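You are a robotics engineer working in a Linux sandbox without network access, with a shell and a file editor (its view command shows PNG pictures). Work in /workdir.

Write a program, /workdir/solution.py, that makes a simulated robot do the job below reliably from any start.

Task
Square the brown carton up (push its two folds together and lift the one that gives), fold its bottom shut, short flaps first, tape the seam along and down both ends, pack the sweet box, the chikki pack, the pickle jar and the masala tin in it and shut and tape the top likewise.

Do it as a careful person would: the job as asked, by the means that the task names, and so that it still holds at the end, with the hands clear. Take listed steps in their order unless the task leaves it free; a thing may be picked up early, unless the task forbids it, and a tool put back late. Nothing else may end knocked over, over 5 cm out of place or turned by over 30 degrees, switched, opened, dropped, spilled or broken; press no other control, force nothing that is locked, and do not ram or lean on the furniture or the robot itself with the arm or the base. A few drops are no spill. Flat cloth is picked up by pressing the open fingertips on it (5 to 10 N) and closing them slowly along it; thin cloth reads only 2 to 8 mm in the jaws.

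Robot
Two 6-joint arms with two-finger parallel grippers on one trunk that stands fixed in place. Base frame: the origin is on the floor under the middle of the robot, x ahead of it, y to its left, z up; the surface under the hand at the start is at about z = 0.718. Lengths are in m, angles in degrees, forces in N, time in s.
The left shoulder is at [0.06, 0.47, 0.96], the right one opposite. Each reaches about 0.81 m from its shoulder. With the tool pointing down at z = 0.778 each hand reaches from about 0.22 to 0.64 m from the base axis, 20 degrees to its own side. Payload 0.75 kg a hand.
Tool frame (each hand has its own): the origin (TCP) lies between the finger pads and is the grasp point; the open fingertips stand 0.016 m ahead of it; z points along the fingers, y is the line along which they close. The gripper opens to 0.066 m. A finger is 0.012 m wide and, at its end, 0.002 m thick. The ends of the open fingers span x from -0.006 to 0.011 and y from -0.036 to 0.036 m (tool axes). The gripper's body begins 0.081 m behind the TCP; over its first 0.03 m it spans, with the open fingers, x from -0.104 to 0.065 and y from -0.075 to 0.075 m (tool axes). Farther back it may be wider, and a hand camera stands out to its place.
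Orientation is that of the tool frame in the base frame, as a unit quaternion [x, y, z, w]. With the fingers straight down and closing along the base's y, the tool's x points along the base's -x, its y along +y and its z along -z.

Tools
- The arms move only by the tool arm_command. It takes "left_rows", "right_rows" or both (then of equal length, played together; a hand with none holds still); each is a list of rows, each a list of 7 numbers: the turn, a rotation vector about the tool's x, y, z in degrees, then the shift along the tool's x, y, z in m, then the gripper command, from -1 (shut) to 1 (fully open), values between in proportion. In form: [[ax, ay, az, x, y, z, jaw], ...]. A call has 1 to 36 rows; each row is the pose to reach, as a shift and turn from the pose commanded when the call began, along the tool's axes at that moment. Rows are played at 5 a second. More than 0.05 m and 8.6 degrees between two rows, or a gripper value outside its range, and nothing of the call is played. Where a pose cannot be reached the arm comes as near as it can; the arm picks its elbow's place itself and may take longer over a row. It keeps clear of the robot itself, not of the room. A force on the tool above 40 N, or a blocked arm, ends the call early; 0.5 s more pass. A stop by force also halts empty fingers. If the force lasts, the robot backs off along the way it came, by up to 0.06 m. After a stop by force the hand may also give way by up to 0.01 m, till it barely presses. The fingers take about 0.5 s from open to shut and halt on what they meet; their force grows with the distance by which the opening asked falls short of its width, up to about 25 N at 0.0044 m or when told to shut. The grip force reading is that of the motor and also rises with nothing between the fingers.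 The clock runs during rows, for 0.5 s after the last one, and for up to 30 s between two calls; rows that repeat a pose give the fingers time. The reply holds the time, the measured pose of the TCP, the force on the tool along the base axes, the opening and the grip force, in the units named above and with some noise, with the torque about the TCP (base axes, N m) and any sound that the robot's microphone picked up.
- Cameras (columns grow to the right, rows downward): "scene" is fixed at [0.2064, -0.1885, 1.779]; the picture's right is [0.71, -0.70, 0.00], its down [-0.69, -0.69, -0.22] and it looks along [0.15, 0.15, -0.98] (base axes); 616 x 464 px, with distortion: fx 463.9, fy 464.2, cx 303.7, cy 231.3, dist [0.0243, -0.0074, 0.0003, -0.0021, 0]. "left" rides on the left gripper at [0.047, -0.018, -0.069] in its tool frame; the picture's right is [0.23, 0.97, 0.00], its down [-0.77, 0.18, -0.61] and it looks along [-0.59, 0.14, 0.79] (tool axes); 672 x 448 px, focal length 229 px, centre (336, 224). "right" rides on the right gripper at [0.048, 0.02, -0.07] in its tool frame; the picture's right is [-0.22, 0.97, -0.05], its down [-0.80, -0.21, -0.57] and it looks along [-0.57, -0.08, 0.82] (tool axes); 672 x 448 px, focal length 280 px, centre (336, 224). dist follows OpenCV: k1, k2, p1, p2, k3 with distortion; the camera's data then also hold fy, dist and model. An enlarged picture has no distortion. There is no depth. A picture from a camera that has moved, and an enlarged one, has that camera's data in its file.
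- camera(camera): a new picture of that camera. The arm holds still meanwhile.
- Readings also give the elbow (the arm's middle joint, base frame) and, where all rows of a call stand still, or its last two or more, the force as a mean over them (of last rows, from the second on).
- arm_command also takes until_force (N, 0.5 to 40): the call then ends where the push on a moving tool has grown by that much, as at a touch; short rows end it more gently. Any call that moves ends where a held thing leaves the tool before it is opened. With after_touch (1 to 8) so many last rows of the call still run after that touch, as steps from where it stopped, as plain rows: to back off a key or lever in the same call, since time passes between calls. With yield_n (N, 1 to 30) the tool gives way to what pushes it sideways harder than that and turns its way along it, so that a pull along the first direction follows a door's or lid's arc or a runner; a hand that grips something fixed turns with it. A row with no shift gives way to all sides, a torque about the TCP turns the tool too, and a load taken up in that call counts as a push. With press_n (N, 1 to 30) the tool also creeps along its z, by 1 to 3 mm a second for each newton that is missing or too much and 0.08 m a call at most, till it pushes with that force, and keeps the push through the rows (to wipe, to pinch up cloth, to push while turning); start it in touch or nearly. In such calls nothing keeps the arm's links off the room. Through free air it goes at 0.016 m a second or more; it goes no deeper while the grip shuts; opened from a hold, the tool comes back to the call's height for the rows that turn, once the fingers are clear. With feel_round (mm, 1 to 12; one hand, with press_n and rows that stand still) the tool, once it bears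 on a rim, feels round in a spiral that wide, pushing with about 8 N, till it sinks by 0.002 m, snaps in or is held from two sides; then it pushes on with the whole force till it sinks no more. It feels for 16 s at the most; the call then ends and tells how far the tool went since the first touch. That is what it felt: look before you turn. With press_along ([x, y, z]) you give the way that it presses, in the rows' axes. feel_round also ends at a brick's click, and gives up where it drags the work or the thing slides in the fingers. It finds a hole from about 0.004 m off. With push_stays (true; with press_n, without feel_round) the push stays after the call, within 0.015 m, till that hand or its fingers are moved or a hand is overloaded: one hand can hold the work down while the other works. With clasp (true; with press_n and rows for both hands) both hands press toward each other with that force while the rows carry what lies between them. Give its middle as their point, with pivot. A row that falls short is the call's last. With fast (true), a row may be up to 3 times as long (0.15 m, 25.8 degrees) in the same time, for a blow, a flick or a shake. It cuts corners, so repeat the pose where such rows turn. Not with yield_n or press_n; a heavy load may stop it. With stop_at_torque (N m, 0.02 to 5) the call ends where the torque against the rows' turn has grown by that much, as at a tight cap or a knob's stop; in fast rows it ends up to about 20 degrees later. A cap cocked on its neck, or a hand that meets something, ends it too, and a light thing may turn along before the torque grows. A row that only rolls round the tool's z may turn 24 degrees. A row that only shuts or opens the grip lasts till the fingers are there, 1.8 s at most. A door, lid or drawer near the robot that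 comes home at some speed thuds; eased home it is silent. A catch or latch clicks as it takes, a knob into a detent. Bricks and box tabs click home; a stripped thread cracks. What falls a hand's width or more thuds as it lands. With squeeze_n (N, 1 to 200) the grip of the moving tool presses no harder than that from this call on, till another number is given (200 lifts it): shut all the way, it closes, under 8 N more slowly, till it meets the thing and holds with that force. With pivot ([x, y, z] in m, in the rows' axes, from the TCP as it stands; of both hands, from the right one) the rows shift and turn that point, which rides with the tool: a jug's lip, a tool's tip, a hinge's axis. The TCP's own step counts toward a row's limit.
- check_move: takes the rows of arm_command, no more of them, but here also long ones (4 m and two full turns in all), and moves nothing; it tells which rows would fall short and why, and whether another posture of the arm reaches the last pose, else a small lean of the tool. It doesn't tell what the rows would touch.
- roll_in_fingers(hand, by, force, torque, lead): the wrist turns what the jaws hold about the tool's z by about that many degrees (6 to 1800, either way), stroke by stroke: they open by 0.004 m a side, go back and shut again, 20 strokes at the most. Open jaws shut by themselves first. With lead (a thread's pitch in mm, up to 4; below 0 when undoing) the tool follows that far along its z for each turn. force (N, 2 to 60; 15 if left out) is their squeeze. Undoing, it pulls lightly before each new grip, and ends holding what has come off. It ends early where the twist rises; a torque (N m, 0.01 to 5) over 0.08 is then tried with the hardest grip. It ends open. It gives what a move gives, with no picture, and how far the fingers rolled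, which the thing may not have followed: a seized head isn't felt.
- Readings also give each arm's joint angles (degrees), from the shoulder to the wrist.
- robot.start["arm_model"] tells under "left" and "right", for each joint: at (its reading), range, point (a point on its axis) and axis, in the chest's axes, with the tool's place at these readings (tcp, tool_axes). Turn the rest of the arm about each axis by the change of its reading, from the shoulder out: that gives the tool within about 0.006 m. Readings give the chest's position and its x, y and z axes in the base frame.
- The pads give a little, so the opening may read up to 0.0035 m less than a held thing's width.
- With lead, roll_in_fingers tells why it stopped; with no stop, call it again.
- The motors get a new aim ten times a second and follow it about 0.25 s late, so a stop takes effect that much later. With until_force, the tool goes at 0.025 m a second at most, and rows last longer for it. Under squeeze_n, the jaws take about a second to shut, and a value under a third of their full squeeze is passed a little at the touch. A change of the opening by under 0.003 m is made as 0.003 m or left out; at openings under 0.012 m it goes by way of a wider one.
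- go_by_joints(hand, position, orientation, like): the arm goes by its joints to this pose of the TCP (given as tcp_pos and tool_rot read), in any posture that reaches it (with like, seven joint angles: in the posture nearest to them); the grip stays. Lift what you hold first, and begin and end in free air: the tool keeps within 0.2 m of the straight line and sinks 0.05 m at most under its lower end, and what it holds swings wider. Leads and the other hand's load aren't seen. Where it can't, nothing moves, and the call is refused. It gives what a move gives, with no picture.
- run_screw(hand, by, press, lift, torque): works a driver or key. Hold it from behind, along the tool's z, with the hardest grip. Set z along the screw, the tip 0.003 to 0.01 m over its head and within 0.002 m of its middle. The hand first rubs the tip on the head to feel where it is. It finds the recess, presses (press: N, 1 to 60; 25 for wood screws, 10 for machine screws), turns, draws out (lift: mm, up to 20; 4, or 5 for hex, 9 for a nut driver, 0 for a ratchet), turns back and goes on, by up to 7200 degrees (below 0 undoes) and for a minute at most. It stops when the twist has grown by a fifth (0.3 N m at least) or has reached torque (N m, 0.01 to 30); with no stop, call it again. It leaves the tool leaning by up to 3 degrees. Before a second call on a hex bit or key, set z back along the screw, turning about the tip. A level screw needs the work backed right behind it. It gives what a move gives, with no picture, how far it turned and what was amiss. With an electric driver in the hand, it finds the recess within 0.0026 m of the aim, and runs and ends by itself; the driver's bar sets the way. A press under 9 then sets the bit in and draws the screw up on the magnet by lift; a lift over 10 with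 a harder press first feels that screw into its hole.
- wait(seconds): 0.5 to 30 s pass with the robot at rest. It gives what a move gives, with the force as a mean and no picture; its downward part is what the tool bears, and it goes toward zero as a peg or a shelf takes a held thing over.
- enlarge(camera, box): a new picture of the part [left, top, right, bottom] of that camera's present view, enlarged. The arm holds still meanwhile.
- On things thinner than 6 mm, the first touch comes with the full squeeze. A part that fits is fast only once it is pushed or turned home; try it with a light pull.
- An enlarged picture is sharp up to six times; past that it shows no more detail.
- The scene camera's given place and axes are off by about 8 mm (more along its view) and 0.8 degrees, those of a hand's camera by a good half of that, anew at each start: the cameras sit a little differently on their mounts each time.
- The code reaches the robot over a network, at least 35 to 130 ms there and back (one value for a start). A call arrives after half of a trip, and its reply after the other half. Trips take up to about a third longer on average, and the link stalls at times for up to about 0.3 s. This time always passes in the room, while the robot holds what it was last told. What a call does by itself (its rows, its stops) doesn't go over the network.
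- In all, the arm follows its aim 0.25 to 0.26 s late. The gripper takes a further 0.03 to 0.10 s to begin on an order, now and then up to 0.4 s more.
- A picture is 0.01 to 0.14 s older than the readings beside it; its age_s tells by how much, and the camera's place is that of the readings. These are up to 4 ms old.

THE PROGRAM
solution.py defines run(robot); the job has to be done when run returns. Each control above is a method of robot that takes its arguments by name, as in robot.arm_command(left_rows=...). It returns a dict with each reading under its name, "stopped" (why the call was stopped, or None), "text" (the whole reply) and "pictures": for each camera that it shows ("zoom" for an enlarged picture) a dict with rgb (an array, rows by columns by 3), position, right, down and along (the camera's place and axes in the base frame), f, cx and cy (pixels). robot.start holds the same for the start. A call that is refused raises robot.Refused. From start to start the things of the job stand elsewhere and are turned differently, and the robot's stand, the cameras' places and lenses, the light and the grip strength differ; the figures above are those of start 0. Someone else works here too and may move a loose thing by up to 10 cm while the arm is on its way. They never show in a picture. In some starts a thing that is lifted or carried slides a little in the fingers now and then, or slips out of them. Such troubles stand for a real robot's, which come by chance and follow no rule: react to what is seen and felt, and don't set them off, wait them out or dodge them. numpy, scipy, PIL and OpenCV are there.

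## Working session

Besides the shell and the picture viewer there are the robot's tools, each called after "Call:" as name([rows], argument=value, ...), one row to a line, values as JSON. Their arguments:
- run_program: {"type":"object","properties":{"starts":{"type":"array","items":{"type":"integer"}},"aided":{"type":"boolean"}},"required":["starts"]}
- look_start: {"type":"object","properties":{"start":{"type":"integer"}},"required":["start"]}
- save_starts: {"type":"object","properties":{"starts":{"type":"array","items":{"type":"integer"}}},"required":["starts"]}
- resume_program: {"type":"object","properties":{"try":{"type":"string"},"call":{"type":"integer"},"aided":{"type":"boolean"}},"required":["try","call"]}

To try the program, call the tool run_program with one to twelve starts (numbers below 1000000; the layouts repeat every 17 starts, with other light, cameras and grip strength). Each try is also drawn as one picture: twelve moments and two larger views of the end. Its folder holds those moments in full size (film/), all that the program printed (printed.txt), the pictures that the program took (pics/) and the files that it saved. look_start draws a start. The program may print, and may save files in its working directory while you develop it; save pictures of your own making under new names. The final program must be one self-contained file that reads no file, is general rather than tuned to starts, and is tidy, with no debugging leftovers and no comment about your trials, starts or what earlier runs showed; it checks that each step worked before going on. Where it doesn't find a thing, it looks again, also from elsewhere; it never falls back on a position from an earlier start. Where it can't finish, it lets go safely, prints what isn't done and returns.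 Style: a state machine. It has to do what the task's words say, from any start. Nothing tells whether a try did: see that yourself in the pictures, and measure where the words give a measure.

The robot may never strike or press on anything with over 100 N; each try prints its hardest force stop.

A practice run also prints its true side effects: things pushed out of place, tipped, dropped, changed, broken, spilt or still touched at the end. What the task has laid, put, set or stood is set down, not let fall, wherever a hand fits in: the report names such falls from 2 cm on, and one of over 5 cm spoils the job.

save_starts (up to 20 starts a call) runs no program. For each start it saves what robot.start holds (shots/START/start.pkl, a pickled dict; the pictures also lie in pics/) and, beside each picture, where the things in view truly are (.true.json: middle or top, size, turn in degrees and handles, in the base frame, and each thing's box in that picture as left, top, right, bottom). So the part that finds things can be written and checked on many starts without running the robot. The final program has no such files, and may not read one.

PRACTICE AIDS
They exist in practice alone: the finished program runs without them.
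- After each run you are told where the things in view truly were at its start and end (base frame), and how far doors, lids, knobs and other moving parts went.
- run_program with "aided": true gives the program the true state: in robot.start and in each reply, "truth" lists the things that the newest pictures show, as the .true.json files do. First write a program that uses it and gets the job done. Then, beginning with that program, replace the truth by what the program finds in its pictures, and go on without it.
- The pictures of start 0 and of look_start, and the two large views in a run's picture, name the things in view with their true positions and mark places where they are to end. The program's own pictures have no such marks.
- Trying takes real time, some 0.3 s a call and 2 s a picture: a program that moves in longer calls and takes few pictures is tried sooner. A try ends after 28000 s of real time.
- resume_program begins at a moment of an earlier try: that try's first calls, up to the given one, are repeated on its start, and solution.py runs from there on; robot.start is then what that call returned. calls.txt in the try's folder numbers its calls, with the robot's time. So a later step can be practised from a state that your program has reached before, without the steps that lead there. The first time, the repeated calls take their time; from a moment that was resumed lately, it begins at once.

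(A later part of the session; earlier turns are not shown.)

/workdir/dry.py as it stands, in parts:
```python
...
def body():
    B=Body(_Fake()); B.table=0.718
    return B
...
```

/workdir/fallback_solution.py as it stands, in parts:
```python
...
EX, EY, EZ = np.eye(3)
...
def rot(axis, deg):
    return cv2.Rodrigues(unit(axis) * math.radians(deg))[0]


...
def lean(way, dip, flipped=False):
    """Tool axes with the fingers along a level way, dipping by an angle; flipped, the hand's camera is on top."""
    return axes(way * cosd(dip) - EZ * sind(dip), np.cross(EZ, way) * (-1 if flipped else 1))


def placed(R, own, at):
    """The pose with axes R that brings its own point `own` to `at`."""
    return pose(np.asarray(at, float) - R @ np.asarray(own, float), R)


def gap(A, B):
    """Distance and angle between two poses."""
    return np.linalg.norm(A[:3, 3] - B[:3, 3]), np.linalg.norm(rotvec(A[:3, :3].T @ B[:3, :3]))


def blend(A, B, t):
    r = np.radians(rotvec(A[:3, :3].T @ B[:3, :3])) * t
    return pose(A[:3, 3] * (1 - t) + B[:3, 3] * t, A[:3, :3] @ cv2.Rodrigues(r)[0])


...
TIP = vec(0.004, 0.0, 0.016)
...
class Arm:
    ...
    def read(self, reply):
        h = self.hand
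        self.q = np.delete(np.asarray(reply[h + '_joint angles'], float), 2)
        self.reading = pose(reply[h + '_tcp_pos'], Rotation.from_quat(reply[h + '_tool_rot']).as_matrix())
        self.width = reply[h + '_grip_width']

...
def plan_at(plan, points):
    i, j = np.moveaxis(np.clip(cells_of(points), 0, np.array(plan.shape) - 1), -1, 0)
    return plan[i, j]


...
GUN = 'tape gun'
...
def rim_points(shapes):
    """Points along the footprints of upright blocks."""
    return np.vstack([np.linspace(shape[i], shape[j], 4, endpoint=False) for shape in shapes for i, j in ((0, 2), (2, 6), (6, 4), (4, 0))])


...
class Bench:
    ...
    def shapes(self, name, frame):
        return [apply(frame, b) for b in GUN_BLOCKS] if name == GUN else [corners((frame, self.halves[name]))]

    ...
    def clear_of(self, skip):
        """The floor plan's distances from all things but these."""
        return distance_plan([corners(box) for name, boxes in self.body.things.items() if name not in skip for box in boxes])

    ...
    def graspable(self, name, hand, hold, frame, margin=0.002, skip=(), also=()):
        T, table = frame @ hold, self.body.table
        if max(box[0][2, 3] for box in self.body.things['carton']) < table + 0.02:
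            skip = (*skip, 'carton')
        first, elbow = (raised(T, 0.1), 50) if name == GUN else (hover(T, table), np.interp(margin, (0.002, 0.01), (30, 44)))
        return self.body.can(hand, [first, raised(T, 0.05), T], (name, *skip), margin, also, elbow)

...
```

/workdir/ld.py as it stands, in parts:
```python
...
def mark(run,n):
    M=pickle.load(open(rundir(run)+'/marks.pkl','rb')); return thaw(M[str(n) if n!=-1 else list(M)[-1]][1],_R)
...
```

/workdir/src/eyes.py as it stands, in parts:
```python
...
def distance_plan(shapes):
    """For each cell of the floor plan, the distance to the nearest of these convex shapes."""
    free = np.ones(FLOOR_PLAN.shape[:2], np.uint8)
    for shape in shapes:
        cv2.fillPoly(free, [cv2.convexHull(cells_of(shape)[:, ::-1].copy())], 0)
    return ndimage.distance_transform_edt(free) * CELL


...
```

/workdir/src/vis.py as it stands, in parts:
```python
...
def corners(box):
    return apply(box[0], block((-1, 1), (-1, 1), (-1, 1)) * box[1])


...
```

```bash
cd /workdir && sed -n 41,245p src/arms.py
```

```text
class Arm:
    """One arm: its readings, how it truly stands, and how it answers a command."""

    def __init__(self, hand):
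        self.hand = hand
        self.calibrate(np.zeros(18))
        self.bracket = self.mount = np.eye(4)
        self.jaw = 1.0
        self.way = np.zeros(6)
        self.trim = np.zeros(6)
        self.weight = (0.0, np.zeros(3))
        self.push = (np.zeros(3), TIP)
        self.held = np.zeros((0, 4))
        self.sure = False

    def calibrate(self, p):
        at = pose(shoulder(self.hand))
        self.base, self.zero, self.flange = at @ twist(p[:6]) @ inv(at), p[6:12], twist(p[12:18])

    def read(self, reply):
        h = self.hand
        self.q = np.delete(np.asarray(reply[h + '_joint angles'], float), 2)
        self.reading = pose(reply[h + '_tcp_pos'], Rotation.from_quat(reply[h + '_tool_rot']).as_matrix())
        self.width = reply[h + '_grip_width']

    def tool_at(self, q):
        return self.base @ forward(self.hand, q + self.zero)[0] @ self.flange

    def truly(self, q, reading):
        return self.base @ forward(self.hand, q + self.zero)[0] @ inv(forward(self.hand, q)[0]) @ reading @ self.flange

    @property
    def tool(self):
        """Where the tool truly is."""
        return self.truly(self.q, self.reading)

    @property
    def aim(self):
        """Where the tool is meant to be."""
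        return self.tool_at(self.goal)

    def solutions(self, T):
        found = postures(self.hand, inv(self.base) @ T @ inv(self.flange))
        return [q - self.zero for q in found if slack(q - self.zero) > 1.5 and q[2] > 20]

    def follow(self, poses, q):
        """The joint path through poses from q on, or None where the arm can't keep to it."""
        path = []
        for T in poses:
            found = self.solutions(T)
            if not found:
                return None
            near = min(found, key=lambda s: np.abs(s - q).sum())
            if np.abs(near - q).max() > 45:
                return None
            path.append(q := near)
        return path

    def balls(self, q, width=None):
        T, elbow, wrist = forward(self.hand, q + self.zero)
        own = np.vstack([hand_balls(self.width if width is None else width), self.held])
        links = [(*(elbow + (wrist - elbow) * t), r) for t, r in ((0, 0.055), (0.2, 0.04), (0.4, 0.03), (0.6, 0.035), (0.8, 0.042), (1, 0.042))]
        balls = np.vstack([np.c_[apply(T, own[:, :3]), own[:, 3]], links])
        balls[:, :3] = apply(self.base, balls[:, :3])
        return balls

    def least_rows(self, path):
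        """For each step of a path. A stretched elbow with a load has to move slowly, or its friction reads as a blow."""
        elbow = np.array([self.goal, *path])[:, 2]
        return np.maximum(bool(self.weight[0]) * np.abs(np.diff(elbow)) / np.interp(elbow[:-1], (44, 52, 62, 75), (1.2, 2.5, 6, 12)), 1)

    def order(self, q):
        """The pose to command so that the soft, rubbing joints come to q, bearing the load and the push."""
        self.way = np.clip(self.way + (q - self.goal) / 0.15, -1, 1)
        self.trim *= math.exp(-np.abs(q - self.goal).max() / 25)
        self.goal = q
        T, elbow, wrist = forward(self.hand, q)
        top, side = shoulder(self.hand), SIDE[self.hand]
        out = rot(EZ, -side * q[0]) @ EX
        fore = unit(wrist - elbow)
        pitch = np.cross(EZ, out)
        lever = out @ (elbow - top + 0.65 * (wrist - elbow) + 0.06 * T[:3, 2])
        sag = vec(0, 3.7 * lever, 1.0 * out @ (wrist - elbow), 0, 0.2 * out @ T[:3, 2], 0)
        rub = vec(0.14, 0.29 + 2.1 * abs(lever), 0.33, 0.15, 0.25, 0.1)
        joints = zip((-side * EZ, pitch, pitch, -side * fore, rot(fore, -side * q[3]) @ pitch, -side * T[:3, 2]),
                     (top, top, elbow, wrist, wrist, wrist))
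        efforts = [(self.weight[0] * EZ, apply(T, self.weight[1])), (self.push[0], apply(T, self.push[1]))]
        torque = np.array([sum(axis @ np.cross(at - point, force) for force, at in efforts) for axis, point in joints])
        return forward(self.hand, q - sag + rub * self.way + self.trim + np.degrees(torque / STIFFNESS))[0]


class Body:
    """Both arms, moved in true base coordinates."""

    def __init__(self, robot):
        self.robot = robot
        self.arms = {h: Arm(h) for h in HANDS}
        self.table = TABLE
        self.things = {}
        self.sounds = ''
        self.take(robot.start)
        for arm in self.arms.values():
            self.guess_command(arm)

    def __getitem__(self, hand):
        return self.arms[hand]

    def take(self, reply):
        self.reply = reply
        self.sounds += f"{reply.get('heard') or ''} "
        for arm in self.arms.values():
            arm.read(reply)

    @staticmethod
    def guess_command(arm):
        arm.goal, arm.way, arm.trim, arm.sure = arm.q, np.zeros(6), np.zeros(6), False
        arm.push = (np.zeros(3), TIP)
        arm.command = arm.order(arm.q)

    def rest(self):
        self.take(self.robot.wait(seconds=1))

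    def play(self, paths, **options):
        """Send joint paths of equal length, one row for each posture unless the step is too long."""
        least = np.max([self[h].least_rows(path) for h, path in paths.items()], 0)
        orders = {h: [self[h].command] + [self[h].order(q) for q in path] for h, path in paths.items()}
        rows = {h: [] for h in paths}
        for i, n in enumerate(least):
            n = math.ceil(max(max(n, d / 0.048, a / 8.3) for d, a in (gap(o[i], o[i + 1]) for o in orders.values())))
            for h, o in orders.items():
                rows[h] += [blend(o[i], o[i + 1], (k + 1) / n) for k in range(n)]
        count = len(next(iter(rows.values())))
        size = math.ceil(count / math.ceil(count / 36))
        for first in range(0, count, size):
            args = {}
            for h in rows:
                steps = [inv(self[h].command) @ T for T in rows[h][first:first + size]]
                args[h + '_rows'] = [np.r_[rotvec(D[:3, :3]), D[:3, 3], self[h].jaw].tolist() for D in steps]
            self.take(self.robot.arm_command(**args, **options))
            for h in rows:
                self[h].command = rows[h][first:first + size][-1]
            stopped = self.reply['stopped']
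            if stopped or 'out of reach' in self.reply['text']:
                for h in rows:
                    self.guess_command(self[h])
                    if stopped:
                        self[h].command = self[h].reading
                raise Trouble(f'a move was stopped: {stopped}' if stopped else 'a move fell short')

    def by_joints(self, hand, q):
        """A short hop that also tells the arm its posture."""
        arm = self[hand]
        T = arm.order(q)
        try:
            self.take(self.robot.go_by_joints(hand=hand, position=T[:3, 3].tolist(), like=np.insert(q, 2, 0).tolist(),
                                              orientation=Rotation.from_matrix(T[:3, :3]).as_quat().tolist()))
            arm.command, arm.sure = T, True
        except self.robot.Refused:
            self.play({hand: [q]})

    def move(self, left=None, right=None, speed=0.08, spin=30.0, settle=0.0, **options):
        """Straight moves through the given poses, both hands in step."""
        ways = {h: [p] if isinstance(p, np.ndarray) else list(p) for h, p in zip(HANDS, (left, right)) if p is not None}
        legs = max(map(len, ways.values()))
        ways = {h: [self[h].aim] + w + w[-1:] * (legs - len(w)) for h, w in ways.items()}
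        poses = {h: [] for h in ways}
        for i in range(legs):
            n = max(1, *(math.ceil(5 * max(d / speed, a / spin) - 0.2) for d, a in (gap(w[i], w[i + 1]) for w in ways.values())))
            for h, w in ways.items():
                poses[h] += [blend(w[i], w[i + 1], (k + 1) / n) for k in range(n)]
        paths = {h: self[h].follow(p, self[h].goal) for h, p in poses.items()}
        for h, path in paths.items():
            if path is None:
                raise Trouble(f'the {h} hand cannot reach along its path')
        self.play(paths, **options)
        if settle:
            self.settle(*ways, within=settle)

    def settle(self, *hands, within=0.0015):
        """In free air, trim the command until the hands are where they are meant to be."""
        for _ in range(3):
            off = [h for h in hands if gap(self[h].tool, self[h].aim)[0] > within]
            if not off:
                break
            for h in off:
                arm = self[h]
                path = arm.follow([arm.tool], arm.q)
                miss = arm.goal - (path[0] if path and abs(arm.q[4]) > 10 else arm.q)
                arm.way = np.where(np.abs(miss) > 0.12, np.sign(miss), arm.way)
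                arm.trim = np.clip(arm.trim + 0.8 * miss * (np.abs(miss) > 0.12), -2, 2)
            self.play({h: [self[h].goal] * 2 for h in off})

    def grip(self, opening, *hands, squeeze=200):
        """Set the jaws while the hands stand still."""
        jaw = min(2 * opening / OPEN - 1, 1.0)
        hands = [h for h in hands if self[h].jaw != jaw]
        for h in hands:
            self[h].jaw = jaw
        if hands:
            self.play({h: [self[h].goal] * (4 if opening else 7) for h in hands}, squeeze_n=squeeze)

    def bear(self, hand, force=(0, 0, 0), at=TIP):
        """From the next move on, lean on what the tool's point `at` touches with about this force."""
        self[hand].push = (np.asarray(force, float), at)
```

```bash
cd /workdir && export OMP_NUM_THREADS=1 OPENBLAS_NUM_THREADS=1; cat ld.py; cat b.sh l.sh; ls runs 2>/dev/null | tail -3; W=220 N=400 ./b.sh 077 317 | grep -a -i 'gun\|finish\|!!' | tail -40
```

```text
"""exec this: offline access to a run's marks and perception records with the CURRENT sources"""
exec(open('/workdir/dv.py').read())
for _p in ('kin','vis','arms','eyes','job','drv'): exec(compile(open(f'/workdir/src/{_p}.py').read(),f'/workdir/src/{_p}.py','exec'))
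CALL0=0; cv2.setNumThreads(1)
class _R:
    class Refused(Exception): pass
def mark(run,n):
    M=pickle.load(open(rundir(run)+'/marks.pkl','rb')); return thaw(M[str(n) if n!=-1 else list(M)[-1]][1],_R)
def view(run,i,_c={}):
    if run not in _c: _c[run]=pickle.load(open(rundir(run)+'/seen.pkl','rb'))[1],[p for p in pics(run) if not os.path.basename(p).startswith('000')]
    d=_c[run][0][i]; v=View(loadpic(_c[run][1][i-1])); sh=v.hidden.shape
    v.__dict__.update(d); v.hidden=np.frombuffer(zlib.decompress(d['hidden']),np.uint8).reshape(sh).copy(); v.index=i; v.white=np.r_[v.white,0.5][:3]
    return v
def seen(run,name):
    """(call, state, (args, result, table, gauge, truth, fresh, tools))"""
    class U(pickle.Unpickler):
        def persistent_load(self,k): return k if isinstance(k,int) else globals().get(k)
    return [(c,st,U(io.BytesIO(zlib.decompress(base64.b64decode(b)))).load()) for n,c,st,b in pickle.load(open(rundir(run)+'/seen.pkl','rb'))[0] if n==name]
def bright(im): return np.clip(255*(im/255.)**0.6,0,255).astype(np.uint8)
#!/bin/bash
# b.sh run [start] : brief logs
for d in /workdir/runs/$(printf %03d $1)_*start${2:-*}; do echo "== $(basename $d)"; grep -v '^ \[' $d/log.txt | sed 's/^\*//' | cut -c1-${W:-210} | tail -n ${N:-400}; done
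#!/bin/bash
# l.sh run start from to : full log lines
awk -v a=$3 -v b=$4 '{n=$0; sub(/^.\[/,"",n); n=n+0; if(n>=a&&n<=b)print}' /workdir/runs/$(printf %03d $1)_*start$2/log.txt | grep -av '\] pic \|TEXT stopped' | cut -c2-${W:-200}
077_start313
077_start317
077_start320grep: /workdir/runs/063_*start317/log.txt: No such file or directory
```

```bash
cd /workdir && export OMP_NUM_THREADS=1 OPENBLAS_NUM_THREADS=1; W=260 N=900 ./b.sh 77 317 | grep -a -i 'gun\|finish\|!!' | tail -40; W=260 N=14 ./b.sh 77 317
```

```text
[105]   reach tape gun right (525 -371) tilt 0
[320] #18 take_gun t=591
[320]   reach tape gun right (612 -377) tilt 44
[336]   held p97 tape gun s0.63 (1 1 1) [ 0.6 -7.4 -0.3] err (-0 1 0)
[338]   held p98 tape gun s0.63 (1 1 1) [ 0.7 -7.3 -0.4] err (1 -0 1)
[350]   held p99 tape gun s0.78 (-1 2 0) [ 1.1 -3.5 -0.1] err (1 0 -0)
[361]   held p100 tape gun s0.79 (-1 2 0) [ 1.  -3.4 -0.2] err (0 -0 -0)
[375]   held p101 tape gun s0.79 (-1 2 -1) [ 0.5 -3.4 -0.2] err (1 -1 1)
[393]   held p102 tape gun s0.78 (-2 2 -0) [ 1.5 -0.9 -0.3] err (1 3 0)
[628] #31 take_gun t=1139
[628]   reach tape gun right (614 -375) tilt 44
[647]   held p165 tape gun s0.62 (2 1 1) [ 0.7 -6.1 -0.3] err (1 0 1)
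[649]   held p166 tape gun s0.64 (2 1 1) [ 0.7 -6.3 -0.3] err (1 1 1)
[659]   held p167 tape gun s0.75 (-1 1 -0) [ 0.6 -0.8 -0.5] err (0 -1 -0)
[669]   held p168 tape gun s0.77 (-1 1 -1) [ 0.3 -0.6 -0.4] err (0 -1 -0)
[685]   held p169 tape gun s0.81 (-1 1 -1) [ 0.3 -0.7 -0.2] err (0 -1 0)
[700]   held p170 tape gun s0.82 (-1 2 -1) [ 1.5 -0.5 -0.6] err (1 2 1)
[716] #34 finish t=1289
[716] !! finish: there is no way to slide the tape gun ['finish:2105', 'slide_gun:1473']
[719] #35 finish t=1293
[719] !! finish: there is no way to slide the tape gun ['finish:2105', 'slide_gun:1473']
[720] #36 finish t=1295
[720] !! finish: there is no way to slide the tape gun ['finish:2105', 'slide_gun:1473']
[721] #37 finish t=1297
[721] !! finish: there is no way to slide the tape gun ['finish:2105', 'slide_gun:1473']
[722] #38 finish t=1298
[722] !! finish: there is no way to slide the tape gun ['finish:2105', 'slide_gun:1473']
[723] #39 finish t=1300
== 077_start317
[712]   tape p174 [91 85 81]
[715]   tape p175 [24 24 26]
[716] #34 finish t=1289
[716] !! finish: there is no way to slide the tape gun ['finish:2105', 'slide_gun:1473']
[719] #35 finish t=1293
[719] !! finish: there is no way to slide the tape gun ['finish:2105', 'slide_gun:1473']
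[720] #36 finish t=1295
[720] !! finish: there is no way to slide the tape gun ['finish:2105', 'slide_gun:1473']
[721] #37 finish t=1297
[721] !! finish: there is no way to slide the tape gun ['finish:2105', 'slide_gun:1473']
[722] #38 finish t=1298
[722] !! finish: there is no way to slide the tape gun ['finish:2105', 'slide_gun:1473']
[723] #39 finish t=1300
[723] undone 1
```

```bash
cd /workdir && export OMP_NUM_THREADS=1 OPENBLAS_NUM_THREADS=1; sed -n 34,200p src/job.py; sed -n 246,341p src/arms.py
```

```text
class Bench:
    """The goods and the tape gun: finding, taking, moving and setting them down."""

    def __init__(self, body, eyes):
        self.body, self.eyes = body, eyes
        self.frames, self.halves = {}, {}
        self.load = self.hand = self.hold = self.first_hold = None
        self.gun_home = None
        self.open_carton = [box_of(part) for part in Carton(PACK_SPOT, 90, ON_BOTTOM, (-77, 0, -77, 0), (90,) * 4).parts(TABLE)]

    def shapes(self, name, frame):
        return [apply(frame, b) for b in GUN_BLOCKS] if name == GUN else [corners((frame, self.halves[name]))]

    def note(self, name, frame):
        self.frames[name] = frame
        self.body.things[name] = [box_of(shape) for shape in self.shapes(name, frame)]

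    def clear_of(self, skip):
        """The floor plan's distances from all things but these."""
        return distance_plan([corners(box) for name, boxes in self.body.things.items() if name not in skip for box in boxes])

    def spot(self, name, *views, rough=False):
        """Note where these views show a thing; whether they do. A rough look only overrules what is plainly out of date."""
        before = self.frames.get(name)
        if name == GUN:
            frame = self.eyes.find_gun(views)
        else:
            frame, half = self.eyes.find_good(name, views[0], None if before is None else before[:3, 3]) or (None, None)
            if frame is not None:
                self.halves[name] = (half + self.halves.get(name, half)) / 2
                if before is not None and is_round(name):
                    frame[:3, :3] = before[:3, :3]
                elif before is not None and frame[:3, 0] @ before[:3, 0] < 0:
                    frame = frame @ upright(0, 0, 0, 180)
        if frame is not None and (before is None or not rough or apart(before, frame, 0.025, 12)):
            self.note(name, frame)
        return frame is not None

    def seek(self, names, hands=HANDS):
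        """Find things anew, beginning where each was last seen; these hands may move for it."""
        spots = [vec(*xy, self.body.table) for xy in SEARCH_SPOTS]
        while names:
            sought = names[0]
            first = self.frames[sought][:3, 3] if sought in self.frames else vec(0.45, -0.5 if sought == GUN else 0.2, self.body.table)
            for view in self.eyes.search(hands, sorted([first, *spots], key=lambda at: np.linalg.norm(at - first))):
                names = [name for name in names if not self.spot(name, view, rough=True)]
                if sought not in names:
                    break
            else:
                raise Trouble(f'the {sought} is not to be found')

    def reach_for(self, name, hand, hold, opening=OPEN):
        """Put the open fingers round a thing, looking on the way whether it is still there."""
        body = self.body

        def look():
            before = self.frames[name]
            if not self.spot(name, self.eyes.shot(hand), *([self.eyes.shot('scene')] if name == GUN else [])):
                self.seek([name], [hand])
            if apart(before, self.frames[name], 0.012, 6):
                raise Trouble(f'the {name} has been moved')
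            return self.frames[name] @ hold

        T = self.frames[name] @ hold
        body.grip(opening, hand)
        body.travel(hand, raised(T, 0.1) if name == GUN else hover(T, body.table), [raised(T, 0.05), T])
        T = look()
        body.travel(hand, raised(T, 0.045), [T])
        body.settle(hand)
        T = blend(T, look(), 0.5)
        if gap(body[hand].aim, T)[0] > 0.06:
            body.travel(hand, raised(T, 0.045), [T])
        for height in (0.011, 0):
            body.move(**{hand: raised(T, height)}, speed=0.04)
            if body[hand].tool[2, 3] - T[2, 3] > height + 0.006:
                raise Trouble(f'the fingers did not get round the {name}')
        body.settle(hand, within=0.003)

    def take(self, name, hand, hold):
        """Grasp a thing and lift it."""
        body, arm = self.body, self.body[hand]
        if name == GUN:
            width, squeeze, weight, balls = 0.021, 200, 3.0, vec((-0.01, -0.01, 0.029, 0.065), (0.09, -0.05, 0.029, 0.04))
        else:
            x, y, z = self.halves[name]
            width, squeeze, weight, balls = 2 * y, 10, 1.5, vec(*[(k * (x - y), 0, 0, math.hypot(y, z)) for k in (0, -1, 1)])
        self.reach_for(name, hand, hold)
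        body.grip(0, hand, squeeze=squeeze)
        if abs(arm.width - width) > 0.009:
            raise Trouble(f'the {name} is not in the jaws')
        self.load, self.hand = name, hand
        self.hold = self.first_hold = GUN_BRACED if name == GUN else hold
        del body.things[name]
        arm.held = np.c_[apply(inv(self.hold), balls[:, :3]), balls[:, 3]]
        arm.weight = (weight, arm.held[0, :3])
        body.move(**{hand: raised(arm.aim, 0.03)}, speed=0.03)
        body.move(**{hand: raised(arm.aim, 0.03)})

    def check_hold(self):
        """See how the load sits in the fingers now."""
        name = self.load
        if self.body[self.hand].width < 0.012:
            raise Trouble(f'the {name} has slipped out')
        if name == GUN:
            looks = [(GUN_RED, red_map), ([GUN_ROLL], roll_map)]
        elif name in COLOURS:
            looks = [([coloured_part(name, 2 * self.halves[name])], COLOURS[name])]
        else:
            return
        hold = self.eyes.find_held(self.hand, looks, self.first_hold, self.hold)
        if hold is not None:
            self.hold = hold

    def release(self, frame, opening=OPEN):
        arm = self.body[self.hand]
        arm.weight, arm.held = (0.0, TIP), np.zeros((0, 4))
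        self.note(self.load, frame)
        self.load = None
        self.body.grip(opening, self.hand)

    def set_down(self, frame):
        """Carry the load to a place on the table and let go of it there."""
        body, hand = self.body, self.hand
        body.travel(hand, raised(frame @ self.hold, 0.05), [frame @ self.hold])
        self.check_hold()
        T = frame @ self.hold
        body.move(**{hand: raised(T, 0.015)}, settle=0.002)
        body.move(**{hand: raised(T, -0.001)}, speed=0.02)
        self.release(frame)
        body.move(**{hand: raised(T, 0.07)})

    def grasp(self, name, turn, tilt, offset=0.0, side=0):
        """The tool's pose in the frame of one of the goods."""
        depth = 0.015 if name == 'chikki pack' else 0.019
        return upright(0, 0, 0, turn) @ placed(rot(EX, side) @ lean(EX, 90 - tilt), TIP, (offset, 0, self.halves[name][2] - depth))

    def grasps(self, name):
        turns, sides = (range(0, 360, 30), (0,)) if is_round(name) else ((0, 180), (0, 14, -14, 25, -25))
        return (self.grasp(name, turn, tilt, -0.0005 * tilt * (not is_round(name)), side) for side in sides for tilt in (0, 15, 30, -15, 42) for turn in turns)

    def within_reach(self, name):
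        """Whether the left hand will get at the thing once the open carton stands there."""
        return any(self.graspable(name, 'left', hold, self.frames[name], -0.002, (*GOODS, 'carton'), self.open_carton) for hold in self.grasps(name))

    def graspable(self, name, hand, hold, frame, margin=0.002, skip=(), also=()):
        T, table = frame @ hold, self.body.table
        if max(box[0][2, 3] for box in self.body.things['carton']) < table + 0.02:
            skip = (*skip, 'carton')
        first, elbow = (raised(T, 0.1), 50) if name == GUN else (hover(T, table), np.interp(margin, (0.002, 0.01), (30, 44)))
        return self.body.can(hand, [first, raised(T, 0.05), T], (name, *skip), margin, also, elbow)

    def packing_grasp(self, name, frame, margin=0.002, skip=()):
        """A grasp from above with which the left hand can take the thing from beside the open carton, or None."""
        if is_round(name):
            out = heading(frame[:3, 3] - shoulder('left')) - heading(frame[:3, 0])
            holds = [self.grasp(name, out + turn, 10) for turn in sorted(range(-150, 151, 30), key=abs)]
        else:
            holds = sorted((self.grasp(name, turn, 0, 0.013) for turn in (0, 180)), key=lambda hold: (frame @ hold)[:3, 0] @ (0.5, -1, 0))
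        return next((hold for hold in holds if self.graspable(name, 'left', hold, frame, margin, (*skip, 'carton'), self.open_carton)), None)

    def footprint(self, name):
        return drum(self.halves[name][0], (0,), n=12) if name != GUN and is_round(name) else rim_points(self.shapes(name, np.eye(4)))

    def stands_in(self, name, zone):
        return plan_at(distance_plan(zone), apply(self.frames[name], self.footprint(name))).min() < 0.002

    def plan_move(self, name, zone, to_pack, skip=()):
    def room(self, hand, q, width=None, skip=(), also=()):
        """The least distance between the arm in posture q and everything else."""
        balls = self[hand].balls(q, width)
        other = self[HANDS[hand == 'left']]
        gaps = [box_gap(balls, box) for name, boxes in self.things.items() if name not in skip for box in boxes]
        gaps += [box_gap(balls, PLATFORM) - 0.005, *(box_gap(balls, box) for box in also)]
        if 'table' not in skip:
            gaps.append((balls[:, 2] - balls[:, 3]).min() - self.table)
        if 'arm' not in skip:
            gaps.append(ball_gap(balls, other.balls(other.goal)) - 0.01)
        return min(gaps)

    def route(self, hand, goal, margin=0.03):
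        """Postures between which the arm can swing freely, from where it is to the goal."""
        start = self[hand].goal
        ends = [(q, min(self.room(hand, q), margin) - 0.003) for q in (start, goal)]

        def free(a, b):
            n = math.ceil(np.abs((b - a) * (1, 1, 1, 0.4, 0.5, 0.4)).max() / 2.5)
            for k in sorted(range(1, n + 1), key=lambda k: -(k & -k)):
                q = a + (b - a) * k / n
                if self.room(hand, q) < min(margin, *(room + 0.0008 * np.abs(q - end).max() for end, room in ends)):
                    return False
            return True

        if free(start, goal):
            return [start, goal]
        rng = np.random.default_rng(0)
        reached = ([[start]], [[goal]])
        for attempt in range(900):
            side = attempt % 2
            way = reached[side][rng.integers(len(reached[side])) if attempt > 60 else 0]
            toward = (goal, start)[side] - way[-1]
            q = way[-1] + toward * rng.uniform(0, 0.7) + rng.normal(0, 1, 6) * vec(10, 8, 10, 15, 15, 15) * min(0.3 + attempt / 80, 2.5)
            q[1] -= rng.uniform(0, 25)
            q = np.clip(q, np.maximum(JOINT_LO + 5, vec(-60, -45, 25, -175, -175, -175)), np.minimum(JOINT_HI - 5, vec(95, 65, 150, 175, 175, 175)))
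            if not free(way[-1], q):
                continue
            reached[side].append(way + [q])
            for rest in sorted(reached[1 - side], key=lambda w: np.abs(w[-1] - q).sum())[:3]:
                if free(q, rest[-1]):
                    whole = (way + [q] + rest[::-1])[::1 - 2 * side]
                    short = [0]
                    while short[-1] < len(whole) - 1:
                        i = short[-1]
                        short.append(next(j for j in range(len(whole) - 1, i, -1) if j == i + 1 or free(whole[i], whole[j])))
                    return [whole[i] for i in short]
        raise Trouble(f'no free way for the {hand} arm')

    def posture_for(self, hand, poses):
        """The joint path through these poses that suits the arm best, or None."""
        arm = self[hand]
        fine = [poses[0]]
        for A, B in zip(poses, poses[1:]):
            d, a = gap(A, B)
            n = max(1, math.ceil(max(d / 0.02, a / 8)))
            fine += [blend(A, B, (k + 1) / n) for k in range(n)]
        paths = [p for p in (arm.follow(fine, q) for q in arm.solutions(poses[0])) if p]
        return min(paths, key=lambda p: np.abs(p[0] - arm.goal).sum() + 2 * abs(p[0][3]) - 60 * min(12, *map(slack, p)), default=None)

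    def can(self, hand, poses, skip=(), margin=0.002, also=(), elbow=30):
        """Whether the open hand can go through these poses with ease, touching only the table and what is skipped."""
        path = self.posture_for(hand, poses)
        return bool(path) and all(slack(q) > 4 and q[2] > elbow for q in path) and all(
            self.room(hand, q, OPEN, (*skip, 'table', 'arm'), also) > margin for q in path[::-1])

    def travel(self, hand, target, then=()):
        """Go round everything to a pose, in a posture from which the poses in `then` can follow; or to a posture."""
        arm = self[hand]
        if target.ndim == 2:
            path = self.posture_for(hand, [target, *then])
            if path is None:
                raise Trouble(f'the {hand} hand cannot reach its work')
            target = path[0]
        if np.abs(target - arm.goal).max() < 0.01:
            return
        if not arm.sure and self.room(hand, arm.goal) > 0.02:
            self.by_joints(hand, arm.goal)
        stops = self.route(hand, target)
        pace = 0.6 if len(arm.held) else 1.0
        path = []
        for a, b in zip(stops, stops[1:]):
            probes = [forward(hand, a + (b - a) * k / 6)[0] for k in range(7)]
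            worst = max(max(d / 0.044, t / 7.8) for d, t in map(gap, probes, probes[1:]))
            n = max(1, math.ceil(max(6 * worst, np.abs(b - a).max() / 10) / pace))
            path += [a + (b - a) * k / n for k in [0.4, *range(1, n), n - 0.3, n]]
        # rows can't take the wrist through its straight posture
        for k, (bent, part) in enumerate(itertools.groupby(path + path[-1:], lambda q: abs(q[4]) > 7)):
            part = list(part)
            if bent and k or not bent and part[-1] is path[-1]:
                self.by_joints(hand, part[0 if bent else -1])
            if bent:
                self.play({hand: part})
        if np.abs(arm.q - arm.goal).max() > 12 or gap(arm.tool, arm.aim)[0] > 0.025:
            self.guess_command(arm)
            raise Trouble(f'the {hand} arm did not arrive')
```

```bash
cd /workdir && export OMP_NUM_THREADS=1 OPENBLAS_NUM_THREADS=1; cat > tmp/t317.py <<'E'
exec(open('/workdir/ld.py').read())
J=mark((77,317),34)[0]
b=J.bench; body=J.body
def d(T): return np.round(T[:3,3]*1000), round(math.degrees(math.atan2(T[1,0],T[0,0])),1)
print('here',d(b.frames[GUN]),'home',d(b.gun_home), gap(b.frames[GUN],b.gun_home))
here=b.frames[GUN]; room=b.clear_of([GUN])
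holds = [((side,dip,flipped),placed(rot(EX, side) @ lean(EX, dip, flipped), TIP, (-0.085, -0.0265, 0.02)))
                 for side in (0, 12, -12) for dip in (90, 110) for flipped in (False, True)]
print([ (k,b.graspable(GUN,'right',h,here,0.006),b.graspable(GUN,'right',h,here,0.002),b.graspable(GUN,'right',h,b.gun_home,0.002)) for k,h in holds])
print('least here',plan_at(room, rim_points(b.shapes(GUN, here))).min())
for t in np.linspace(0,1,11):
    T=blend(b.gun_home,here,t)
    print(round(t,1), plan_at(room, rim_points(b.shapes(GUN, T))).min(), [int(b.graspable(GUN,'right',h,T,0.002)) for k,h in holds])
print(body.things.keys())
E
python3 tmp/t317.py
```

```text
here (array([ 617., -378.,  727.]), 53.6) home (array([ 522., -371.,  727.]), 52.3) (np.float64(0.09529869602573177), np.float64(1.2897437510324024))
[((0, 90, False), True, True, True), ((0, 90, True), True, True, True), ((0, 110, False), False, False, True), ((0, 110, True), False, False, True), ((12, 90, False), False, False, True), ((12, 90, True), True, True, True), ((12, 110, False), False, False, True), ((12, 110, True), False, False, True), ((-12, 90, False), True, True, True), ((-12, 90, True), True, True, True), ((-12, 110, False), True, True, True), ((-12, 110, True), True, True, True)]
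least here 0.008
0.0 0.048166378315169185 [1, 1, 1, 1, 1, 1, 1, 1, 1, 1, 1, 1]
0.1 0.042520583250938604 [1, 1, 1, 1, 1, 1, 1, 1, 1, 1, 1, 1]
0.2 0.03687817782917155 [1, 1, 1, 1, 1, 1, 1, 1, 1, 1, 1, 1]
0.3 0.031240998703626618 [1, 1, 1, 1, 1, 1, 1, 1, 1, 1, 1, 1]
0.4 0.025612496949731396 [1, 1, 1, 1, 1, 1, 1, 1, 1, 1, 1, 1]
0.5 0.02 [1, 1, 1, 1, 1, 1, 1, 1, 1, 1, 1, 1]
0.6 0.014422205101855956 [1, 1, 1, 1, 1, 1, 0, 0, 1, 1, 1, 1]
0.7 0.00894427190999916 [1, 1, 1, 1, 1, 1, 0, 0, 1, 1, 1, 1]
0.8 0.004 [1, 1, 1, 1, 1, 1, 0, 0, 1, 1, 1, 1]
0.9 0.004 [1, 1, 0, 0, 1, 1, 0, 0, 1, 1, 1, 1]
1.0 0.008 [1, 1, 0, 0, 0, 1, 0, 0, 1, 1, 1, 1]
dict_keys(['leaflet', 'carton', 'sweet box', 'chikki pack', 'pickle jar', 'masala tin', 'tape gun'])
```

```bash
cd /workdir && export OMP_NUM_THREADS=1 OPENBLAS_NUM_THREADS=1; ls runs/077_start317 runs/077_start317/film | head -40; grep -n "leaflet" src/eyes.py src/job.py src/vis.py; cat >> tmp/t317.py <<'E'
for name in body.things:
    if name==GUN: continue
    r=distance_plan([corners(box) for box in body.things[name]])
    print(name,[round(float(plan_at(r, rim_points(b.shapes(GUN, blend(b.gun_home,here,t)))).min()),3) for t in (0,.5,.8,.9,1)])
print([np.round(corners(x)*1000) for x in body.things['leaflet']])
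E
python3 tmp/t317.py | tail -16; W=260 N=900 ./b.sh 77 310 | head -60
```

```text
runs/077_start317:
calls.pkl
calls.txt
film
film.png
log.txt
marks.pkl
pics
printed.txt
seen.pkl
solution.py

runs/077_start317/film:
00_0s.png
01_52s.png
02_117s.png
03_166s.png
04_241s.png
05_360s.png
06_557s.png
07_666s.png
08_826s.png
09_965s.png
10_1146s.png
11_1300s.png
src/eyes.py:284:    def find_leaflet(self, view):
src/eyes.py:285:        """The box round the leaflet's leaning board: roughly by its print, then by its lower and side edges."""
src/eyes.py:291:            raise Trouble('the leaflet is not in sight')
src/eyes.py:350:        for name in ('leaflet', 'chikki pack'):
src/job.py:412:        body.things = {'leaflet': [eyes.find_leaflet(scene)], 'unknown': body.things['unknown'][:1]}
src/job.py:425:        """The flat carton's frames on the way to a spot that keeps off the gun and the leaflet, and the zone needed for squaring it there."""
src/job.py:426:        middle, room = pose((WIDE / 2, 0, 0)), distance_plan(map(corners, self.body.things['leaflet']))
1.0 0.008 [1, 1, 0, 0, 0, 1, 0, 0, 1, 1, 1, 1]
dict_keys(['leaflet', 'carton', 'sweet box', 'chikki pack', 'pickle jar', 'masala tin', 'tape gun'])
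leaflet [0.048, 0.02, 0.004, 0.004, 0.008]
carton [0.109, 0.134, 0.153, 0.158, 0.167]
sweet box [0.297, 0.325, 0.342, 0.347, 0.355]
chikki pack [0.271, 0.292, 0.305, 0.309, 0.316]
pickle jar [0.342, 0.363, 0.376, 0.38, 0.388]
masala tin [0.299, 0.326, 0.342, 0.347, 0.355]
[array([[ 796.,  136.,  664.],
       [ 715.,  142.,  722.],
       [ 996.,  122.,  939.],
       [ 915.,  128.,  997.],
       [ 766., -293.,  664.],
       [ 685., -287.,  722.],
       [ 966., -307.,  939.],
       [ 885., -301.,  997.]])]
== 077_start310
[0] #0 survey t=0
[48]   cal share 0.97
[48]   gauge (4 1 1) 0.2
[54] #1 clear_table t=124
[54]   reach pickle jar left (494 88) tilt 0
[66]   held p23 pickle jar s0.99 (0 -0 2) [-0.   0.6 -0. ] err (-1 0 -1)
[73] #2 clear_table t=156
[73]   reach chikki pack left (602 40) tilt 33
[84]   held p27 chikki pack s0.82 (2 -2 -0) [-1.5 -9.1 -0.5] err (1 1 -2)
[84] !! clear_table: the left hand cannot reach along its path ['clear_table:1651', 'make_room:1645', '<genexpr>:1645', 'move_aside:1433', 'set_down:1359', 'move:658']
[87]   held p28 chikki pack s0.72 (2 -2 -0) [-1.7 -9.8 -0.6] err (1 1 -0)
[91] #3 clear_table t=192
[91]   reach chikki pack left (605 41) tilt 33
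[103]   held p31 chikki pack s0.93 (6 -3 -1) [ -0.9 -20.1  -0. ] err (3 3 -3)
[112]   spot p32 chikki pack (3 4 -0) 6
[112] #4 clear_table t=225
[112]   reach masala tin left (370 166) tilt 0
[132]   spot p35 chikki pack (3 4 -0) 6
[132] #5 clear_table t=256
[132]   reach tape gun right (439 -465) tilt 0
[149]   spot p42 chikki pack (3 4 -0) 6
[149] #6 clear_table t=281
[149] #7 slide_flat t=281
[155]   see4 p43 (382 -105) [-76   3] s0.99 err(1 0 1) max2 | 
[167]   see4 p47 (430 -33) [-91   3] s0.99 err(0 -1 1) max2 | 
[167] #8 clear_table t=312
[167] #9 slide_flat t=312
[170]   see4 p50 (430 -33) [-91   3] s0.99 err(0 -1 1) max2 | 
[170] #10 calibrate t=312
[202]   cal share 0.98
[202]   gauge (2 2 1) 0.1
[202] #11 square t=385
[207]   see4 p66 (428 -32) [-91   2] s1.00 err(0 -0 0) max1 | 
[232]   see4 p70 (430 -23) [-92  32] s0.99 err(0 0 -3) max5 | LW=33
[243] #12 square t=455
[248]   see4 p72 (428 -22) [-91  81] s0.93 err(-1 -0 0) max2 | LW=81
[248] #13 stand_up t=462
[258] #14 fold_bottom_shorts t=483
[263]   see12 p76 (390 -40) [-89  98  -1   0   0   1   1   1   1   0] s0.93 err(-0 -0 -0) max2 | LW=81
[287] #15 fold_bottom_shorts t=523
[296]   see12 p80 (391 -41) [-90  89  -1  77   0  73   1   1   0  -1] s0.96 err(-0 -1 -0) max2 | LBF=74 LW=91 RBF=76
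[296] #16 crease_bottom_shorts t=536
[299]   see12 p83 (391 -41) [-90  89  -1  77  -1  73   2   1   0  -1] s0.97 err(-0 -1 -0) max2 | LBF=74 LW=91 RBF=76
[314] #17 fold_longs t=561
[320]   see12 p87 (392 -42) [-90  90  -1  95  -1  97   1   1   1  -1] s0.96 err(-0 -1 -0) max2 | LBF=98 LW=89 RBF=98
[328] #18 fold_longs t=588
[333]   see12 p91 (383 -90) [-15  93   0  95  -1  94   1   1   0   1] s0.96 err(-1 -0 0) max2 | LBF=98 LW=87 RBF=98
[350]   see12 p95 (383 -92) [-15  93  91  94  87  94   1   1   3   0] s0.96 err(-1 -1 0) max3 | BBF=90 FBF=90 LBF=98 LW=87 RBF=98
[350] #19 take_gun t=625
[350]   reach tape gun right (456 -518) tilt 44
[363] #20 tape t=647
[368]   held p101 tape gun s0.75 (1 1 1) [ 0.3 -7.  -0.2] err (-0 -0 -1)
[370]   held p102 tape gun s0.80 (1 1 1) [ 0.4 -7.2 -0.3] err (-0 -1 -1)
[380]   held p103 tape gun s0.85 (-1 1 -0) [ 0.1 -2.9 -0.2] err (-0 -1 -1)
[390]   held p104 tape gun s0.86 (-1 1 -0) [ 0.2 -2.9 -0.3] err (-1 -1 -1)
[404]   held p105 tape gun s0.85 (-1 1 -0) [ 0.1 -2.9 -0.2] err (-0 -2 -1)
[414] HEARD snap
[421]   held p106 tape gun s0.79 (-2 1 -1) [ 1.  -1.3  0.1] err (1 0 1)
[426] #21 check_tape t=751
```

```bash
cd /workdir && W=190 ./l.sh 77 306 326 366; sed -n '/def find_carton/,/^    def /p' src/eyes.py; sed -n '/def shot/,/def find/p' src/eyes.py | head -60
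```

```text
[326] roll R(543 -117 310)e(2 -1 -3)w22F(23 11 -1) C(384 -92 850) y-17 t90 BBF=90 FBF=90 LBF=96 LW=87 RBF=95 load(555 -141 287) y-29 t89
[327]   held p91 tape gun s0.72 (2 2 3) [ 1.6 -6.8 -0.7] err (3 -0 -2)
[328] roll R(542 -115 310)e(1 0 -3)w22F(22 12 -0) C(384 -92 850) y-17 t90 BBF=90 FBF=90 LBF=96 LW=87 RBF=95 load(554 -140 287) y-22 t90
[329] roll R(542 -116 313)e(1 -0 -0)w22F(21 11 -2) C(384 -92 850) y-17 t90 BBF=90 FBF=90 LBF=96 LW=87 RBF=95 load(554 -140 290) y-19 t90
[330] HEARD rip
[330] roll R(529 -109 312)e(-5 5 -2)w22F(26 7 -1) C(378 -92 850) y-15 t90 BBF=90 FBF=90 LBF=96 LW=87 RBF=95 load(541 -132 288) y0 t91
[331] HEARD rip
[331] roll R(523 -108 329)e(-8 5 -6)w22F(9 -1 -11) C(378 -92 850) y-15 t90 BBF=90 FBF=90 LBF=96 LW=87 RBF=95 load(536 -132 305) y0 t92
[332] HEARD rip
[332] roll R(515 -103 351)e(-8 7 -4)w22F(25 8 -0) C(378 -92 850) y-15 t90 BBF=90 FBF=90 LBF=96 LW=87 RBF=95 load(529 -128 328) y-4 t92
[333] roll R(530 -114 356)e(-3 -1 1)w22F(-18 -10 -11) C(378 -92 850) y-15 t90 BBF=90 FBF=90 LBF=96 LW=87 RBF=95 load(544 -138 332) y4 t93
[334] roll R(507 -107 381)e(1 -1 -2)w22F(19 11 1) C(378 -92 850) y-15 t90 BBF=90 FBF=90 LBF=96 LW=87 RBF=95 load(525 -132 361) y-5 t93
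[335] roll R(489 -102 379)e(1 -1 -4)w22F(18 12 0) C(378 -92 850) y-15 t90 BBF=90 FBF=90 LBF=96 LW=87 RBF=95 load(505 -126 358) y-4 t93
[336] roll R(486 -100 374)e(1 -0 -3)w22F(18 11 2) C(378 -92 850) y-15 t90 BBF=90 FBF=90 LBF=96 LW=87 RBF=95 load(503 -124 353) y-4 t93
[337]   held p92 tape gun s0.82 (0 2 2) [ 0.5 -3.6 -1.1] err (2 -0 -1)
[338] roll R(484 -102 378)e(-2 -2 0)w22F(-15 -11 -12) C(378 -92 850) y-15 t90 BBF=90 FBF=90 LBF=96 LW=87 RBF=95 load(500 -127 357) y-17 t90
[339] roll R(484 -99 378)e(-1 1 0)w22F(-16 -10 -13) C(378 -92 850) y-15 t90 BBF=90 FBF=90 LBF=96 LW=87 RBF=95 load(500 -124 357) y-16 t90
[340] roll R(486 -99 378)e(1 1 0)w22F(-3 -2 -2) C(378 -92 850) y-15 t90 BBF=90 FBF=90 LBF=96 LW=87 RBF=95 load(502 -124 358) y-15 t90
[341] HEARD rip
[341] roll R(490 -99 368)e(5 1 -4)w22F(5 1 6) C(378 -90 850) y-15 t90 BBF=90 FBF=90 LBF=96 LW=87 RBF=95 load(506 -124 348) y-17 t90
[342] roll R(478 -102 361)e(12 -7 -10)w23F(20 7 5) C(378 -90 850) y-15 t90 BBF=90 FBF=90 LBF=96 LW=87 RBF=95 load(496 -128 343) y-16 t90
[343] roll R(477 -102 361)e(11 -8 -10)w23F(15 5 2) C(378 -90 850) y-15 t90 BBF=90 FBF=90 LBF=96 LW=87 RBF=95 load(495 -128 343) y-15 t90
[344] roll R(456 -95 361)e(11 -6 -10)w23F(20 10 5) C(358 -84 850) y-14 t90 BBF=90 FBF=90 LBF=96 LW=88 RBF=95 load(475 -121 343) y-16 t90
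[345] roll R(456 -94 361)e(10 -5 -11)w23F(18 9 7) C(358 -84 850) y-14 t90 BBF=90 FBF=90 LBF=96 LW=88 RBF=95 load(474 -121 343) y-16 t90
[346] roll R(447 -89 373)e(2 -0 -5)w22F(-0 1 -12) C(355 -84 850) y-14 t90 BBF=90 FBF=90 LBF=96 LW=88 RBF=95 load(463 -114 351) y-11 t91
[347]   held p93 tape gun s0.80 (-1 2 1) [ 0.6 -1.7 -0.9] err (4 0 -0)
[348] roll R(444 -90 378)e(-0 -1 -1)w22F(-12 -10 -11) C(355 -84 850) y-14 t90 BBF=90 FBF=90 LBF=96 LW=88 RBF=95 load(461 -115 356) y-17 t90
[349] roll R(447 -86 372)e(2 3 -2)w22F(3 4 13) C(355 -83 850) y-14 t90 BBF=90 FBF=90 LBF=96 LW=88 RBF=95 load(462 -112 350) y-19 t90
[350] roll R(446 -85 372)e(2 3 -2)w22F(6 4 18) C(355 -83 850) y-14 t90 BBF=90 FBF=90 LBF=96 LW=88 RBF=95 load(462 -111 350) y-19 t89
[351] roll R(445 -87 372)e(0 2 -7)w22F(-10 -8 -12) C(355 -83 850) y-14 t90 BBF=90 FBF=90 LBF=96 LW=88 RBF=95 load(460 -113 350) y-23 t89
[352]   held p94 tape gun s0.78 (-1 2 1) [ 0.7 -2.5 -1. ] err (2 -0 -1)
[353] roll R(446 -87 375)e(1 2 -5)w22F(16 14 3) C(355 -83 850) y-14 t90 BBF=90 FBF=90 LBF=96 LW=88 RBF=95 load(461 -112 353) y-18 t90
[354] roll R(445 -89 379)e(1 -1 -0)w22F(16 14 3) C(355 -83 850) y-14 t90 BBF=90 FBF=90 LBF=96 LW=88 RBF=95 load(462 -115 358) y-16 t90
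[355] roll R(445 -90 372)e(0 -1 -1)w22F(7 8 6) C(355 -83 850) y-14 t90 BBF=90 FBF=90 LBF=96 LW=88 RBF=95 load(461 -116 350) y-18 t90
[356] roll R(445 -90 372)e(0 -1 -1)w22F(6 5 8) C(355 -83 850) y-14 t90 BBF=90 FBF=90 LBF=96 LW=88 RBF=95 load(461 -116 350) y-18 t90
[357] HEARD rip
[357] roll R(423 -83 371)e(2 -1 -2)w22F(13 10 8) C(355 -83 850) y-14 t90 BBF=90 FBF=90 LBF=96 LW=88 RBF=95 load(439 -109 350) y-19 t89
[358] tape L(370 -38 205)e(1 -0 -2)w66F(13 -13 -5) C(355 -83 850) y-14 t90 BBF=90 FBF=90 LBF=96 LW=88 RBF=95 load(439 -109 350) y-19 t89
[359] tape L(370 -39 193)e(0 -1 -0)w66F(-8 8 16) C(355 -83 850) y-14 t90 BBF=90 FBF=90 LBF=96 LW=88 RBF=95 load(438 -109 350) y-19 t89
[360] roll R(399 -76 378)e(2 -1 -1)w22F(13 13 2) C(355 -83 850) y-14 t90 BBF=90 FBF=90 LBF=96 LW=88 RBF=95 load(415 -102 358) y-18 t90
[361]   held p95 tape gun s0.80 (-1 2 1) [ 0.7 -2.8 -1. ] err (3 1 -1)
[362] roll R(397 -75 379)e(0 -0 0)w22F(12 14 3) C(355 -83 850) y-14 t90 BBF=90 FBF=90 LBF=96 LW=88 RBF=95 load(414 -101 358) y-16 t90
[363] HEARD rip
[363] roll R(396 -76 371)e(-1 -1 -1)w22F(6 7 8) C(355 -83 850) y-14 t90 BBF=90 FBF=90 LBF=96 LW=88 RBF=95 load(412 -102 350) y-18 t90
[364] HEARD rip
[364] roll R(374 -69 371)e(2 -0 -2)w22F(10 10 8) C(355 -83 850) y-14 t90 BBF=90 FBF=90 LBF=96 LW=88 RBF=95 load(392 -95 351) y-18 t90
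[365] HEARD rip
[365] roll R(351 -62 371)e(2 -1 -2)w22F(10 10 8) C(355 -83 850) y-14 t90 BBF=90 FBF=90 LBF=96 LW=88 RBF=95 load(369 -89 351) y-18 t90
[366] HEARD rip
[366] roll R(326 -55 370)e(2 -0 -2)w22F(7 9 5) C(355 -83 850) y-14 t90 BBF=90 FBF=90 LBF=96 LW=88 RBF=95 load(345 -82 351) y-17 t90
    def find_carton(self, views, carton, free):
        """Correct the first `free` numbers of the carton's state, by the area that it covers and then by its outline."""
        table, start = self.body.table, carton.state
        sights = [(v, card_map(v)) for v in views]
        small = [cv2.resize((2 * member - 1) * (1 - v.hidden), None, fx=0.25, fy=0.25, interpolation=cv2.INTER_AREA) for v, member in sights]
        flaps = [100 if bent else 6 for bent in (carton.longs_bent, carton.shorts_bent) * 2]
        reach = vec(0.1, 0.1, 30, 40, *flaps, 25, 10, 25, 10)[:free]

        def parts(p):
            return carton.parts(table, np.r_[p, start[free:]])

        def masks(shape):
            for view, signed in zip(views, small):
                mask = np.zeros(signed.shape, np.uint8)
                for px in np.clip((view.project(shape) - 1.5) * 4, -3e4, 3e4).astype(np.int32):
                    cv2.fillConvexPoly(mask, cv2.convexHull(px), 1, cv2.LINE_8, 4)
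                yield mask

        def cover(p):
            """What shows through the opening may be of any colour."""
            shape = parts(p)
            shares = [np.where(card, signed, within * np.maximum(signed, 0)).sum() / area
                      for card, within, signed, area in zip(masks(shape), masks(shape[:4].reshape(1, -1, 3)), small, areas)]
            return sum(shares) - 0.04 * np.abs((p - start[:free]) / reach).sum()

        p = start[:free]
        areas = [max(mask.sum(), 1000) for mask in masks(parts(p))]
        for scale, count in ((1, 2), (0.5, 3), (1, free), (0.3, free), (0.15, free)):
            for step in np.diag(reach * scale)[:count]:
                p = max((p + step * k for k in np.linspace(-1, 1, 9)), key=cover)
        p, share = fit_outline(lambda p: [(shape, v.pose) for shape in [parts(p)] for v in views], p, reach * 0.1, sights, (16, 9, 5, 4))
        if share < 0.55:
            raise Trouble('the carton is not as it should be')
        carton.state = np.r_[p, start[free:]]
    def shot(self, camera):
        return self.prepare(camera, self.body.robot.camera(camera=camera)['pictures'][camera])

    def zoom(self, at, half):
        """An enlarged scene picture that reaches `half` metres round a point."""
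        size = vec(*self.whole.hidden.shape[::-1])
        span = size * min(half * self.whole.focal[1] / apply(inv(self.whole.pose), at)[2] / size[1], 0.5)
        middle = np.clip(self.whole.project(at), span, size - span)
        box = np.r_[middle - span, middle + span].round().astype(int).tolist()
        return self.prepare('scene', self.body.robot.enlarge(camera='scene', box=box)['pictures']['zoom'])

    def prepare(self, camera, picture):
        view = View(picture)
        view.camera, view.white = camera, self.whites[camera]
        view.arms = {h: (arm.q, view.given @ inv(arm.bracket) if h == camera else arm.reading, arm.width)
                     for h, arm in self.body.arms.items()}
        self.mask(view)
        return view

    def pose_of(self, view):
        if view.camera == 'scene':
            return self.fix @ view.given
        arm = self.body[view.camera]
        return arm.truly(*view.arms[view.camera][:2]) @ arm.mount

    def mask(self, view):
        """Place the camera and mark what the robot and its stand hide from it."""
        view.pose = self.pose_of(view)
        view.hidden[:] = 0
        view.hide(apply(PLATFORM[0], block((-1, 1), (-1, 1), (-1, 1)) * (PLATFORM[1] + 0.005)))
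        for h, (q, reading, width) in view.arms.items():
            if h == view.camera:
                for part in finger_parts(width):
                    view.hide(apply(self.body[h].truly(q, reading), part))
            else:
                view.hide_balls(self.arm_balls(h, q, width))

    def viewpoints(self, hand, target, near, far, count=60):
        """Free postures from which the hand's camera sees the target."""
        arm, rng, found = self.body[hand], np.random.default_rng(1), []
        for _ in range(2500):
            away = rot(EZ, rng.uniform(-180, 180)) @ rot(EY, rng.uniform(0, 55)) @ EZ
            R = axes(-away, rot(EZ, rng.uniform(-180, 180)) @ EX) @ rot(EY, 20)
            eye = target + away * rng.uniform(near, far)
            if box_gap(np.c_[np.linspace(target, eye, 12), np.zeros(12)], PLATFORM) < 0.06:
                continue
            found += [q for q in arm.solutions(placed(R, arm.mount[:3, 3], eye))
                      if slack(q) > 10 and 30 < q[2] < 135 and abs(q[4]) > 15 and abs(q[3]) < 100 and self.body.room(hand, q) > 0.04]
            if len(found) >= count:
                break
        return found

    def search(self, hands, spots):
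        """One picture of these spots after another: by the scene camera while these hands are out of its way, then by their cameras."""
        self.park(*hands)
        for at in spots:
            yield self.zoom(at, 0.28)
        for turn, at in itertools.product(range(3), spots):
            hand = min(hands, key=lambda h: np.linalg.norm(at - shoulder(h)))
            for q in self.viewpoints(hand, at, 0.3, 0.42, 3)[turn:turn + 1]:
```

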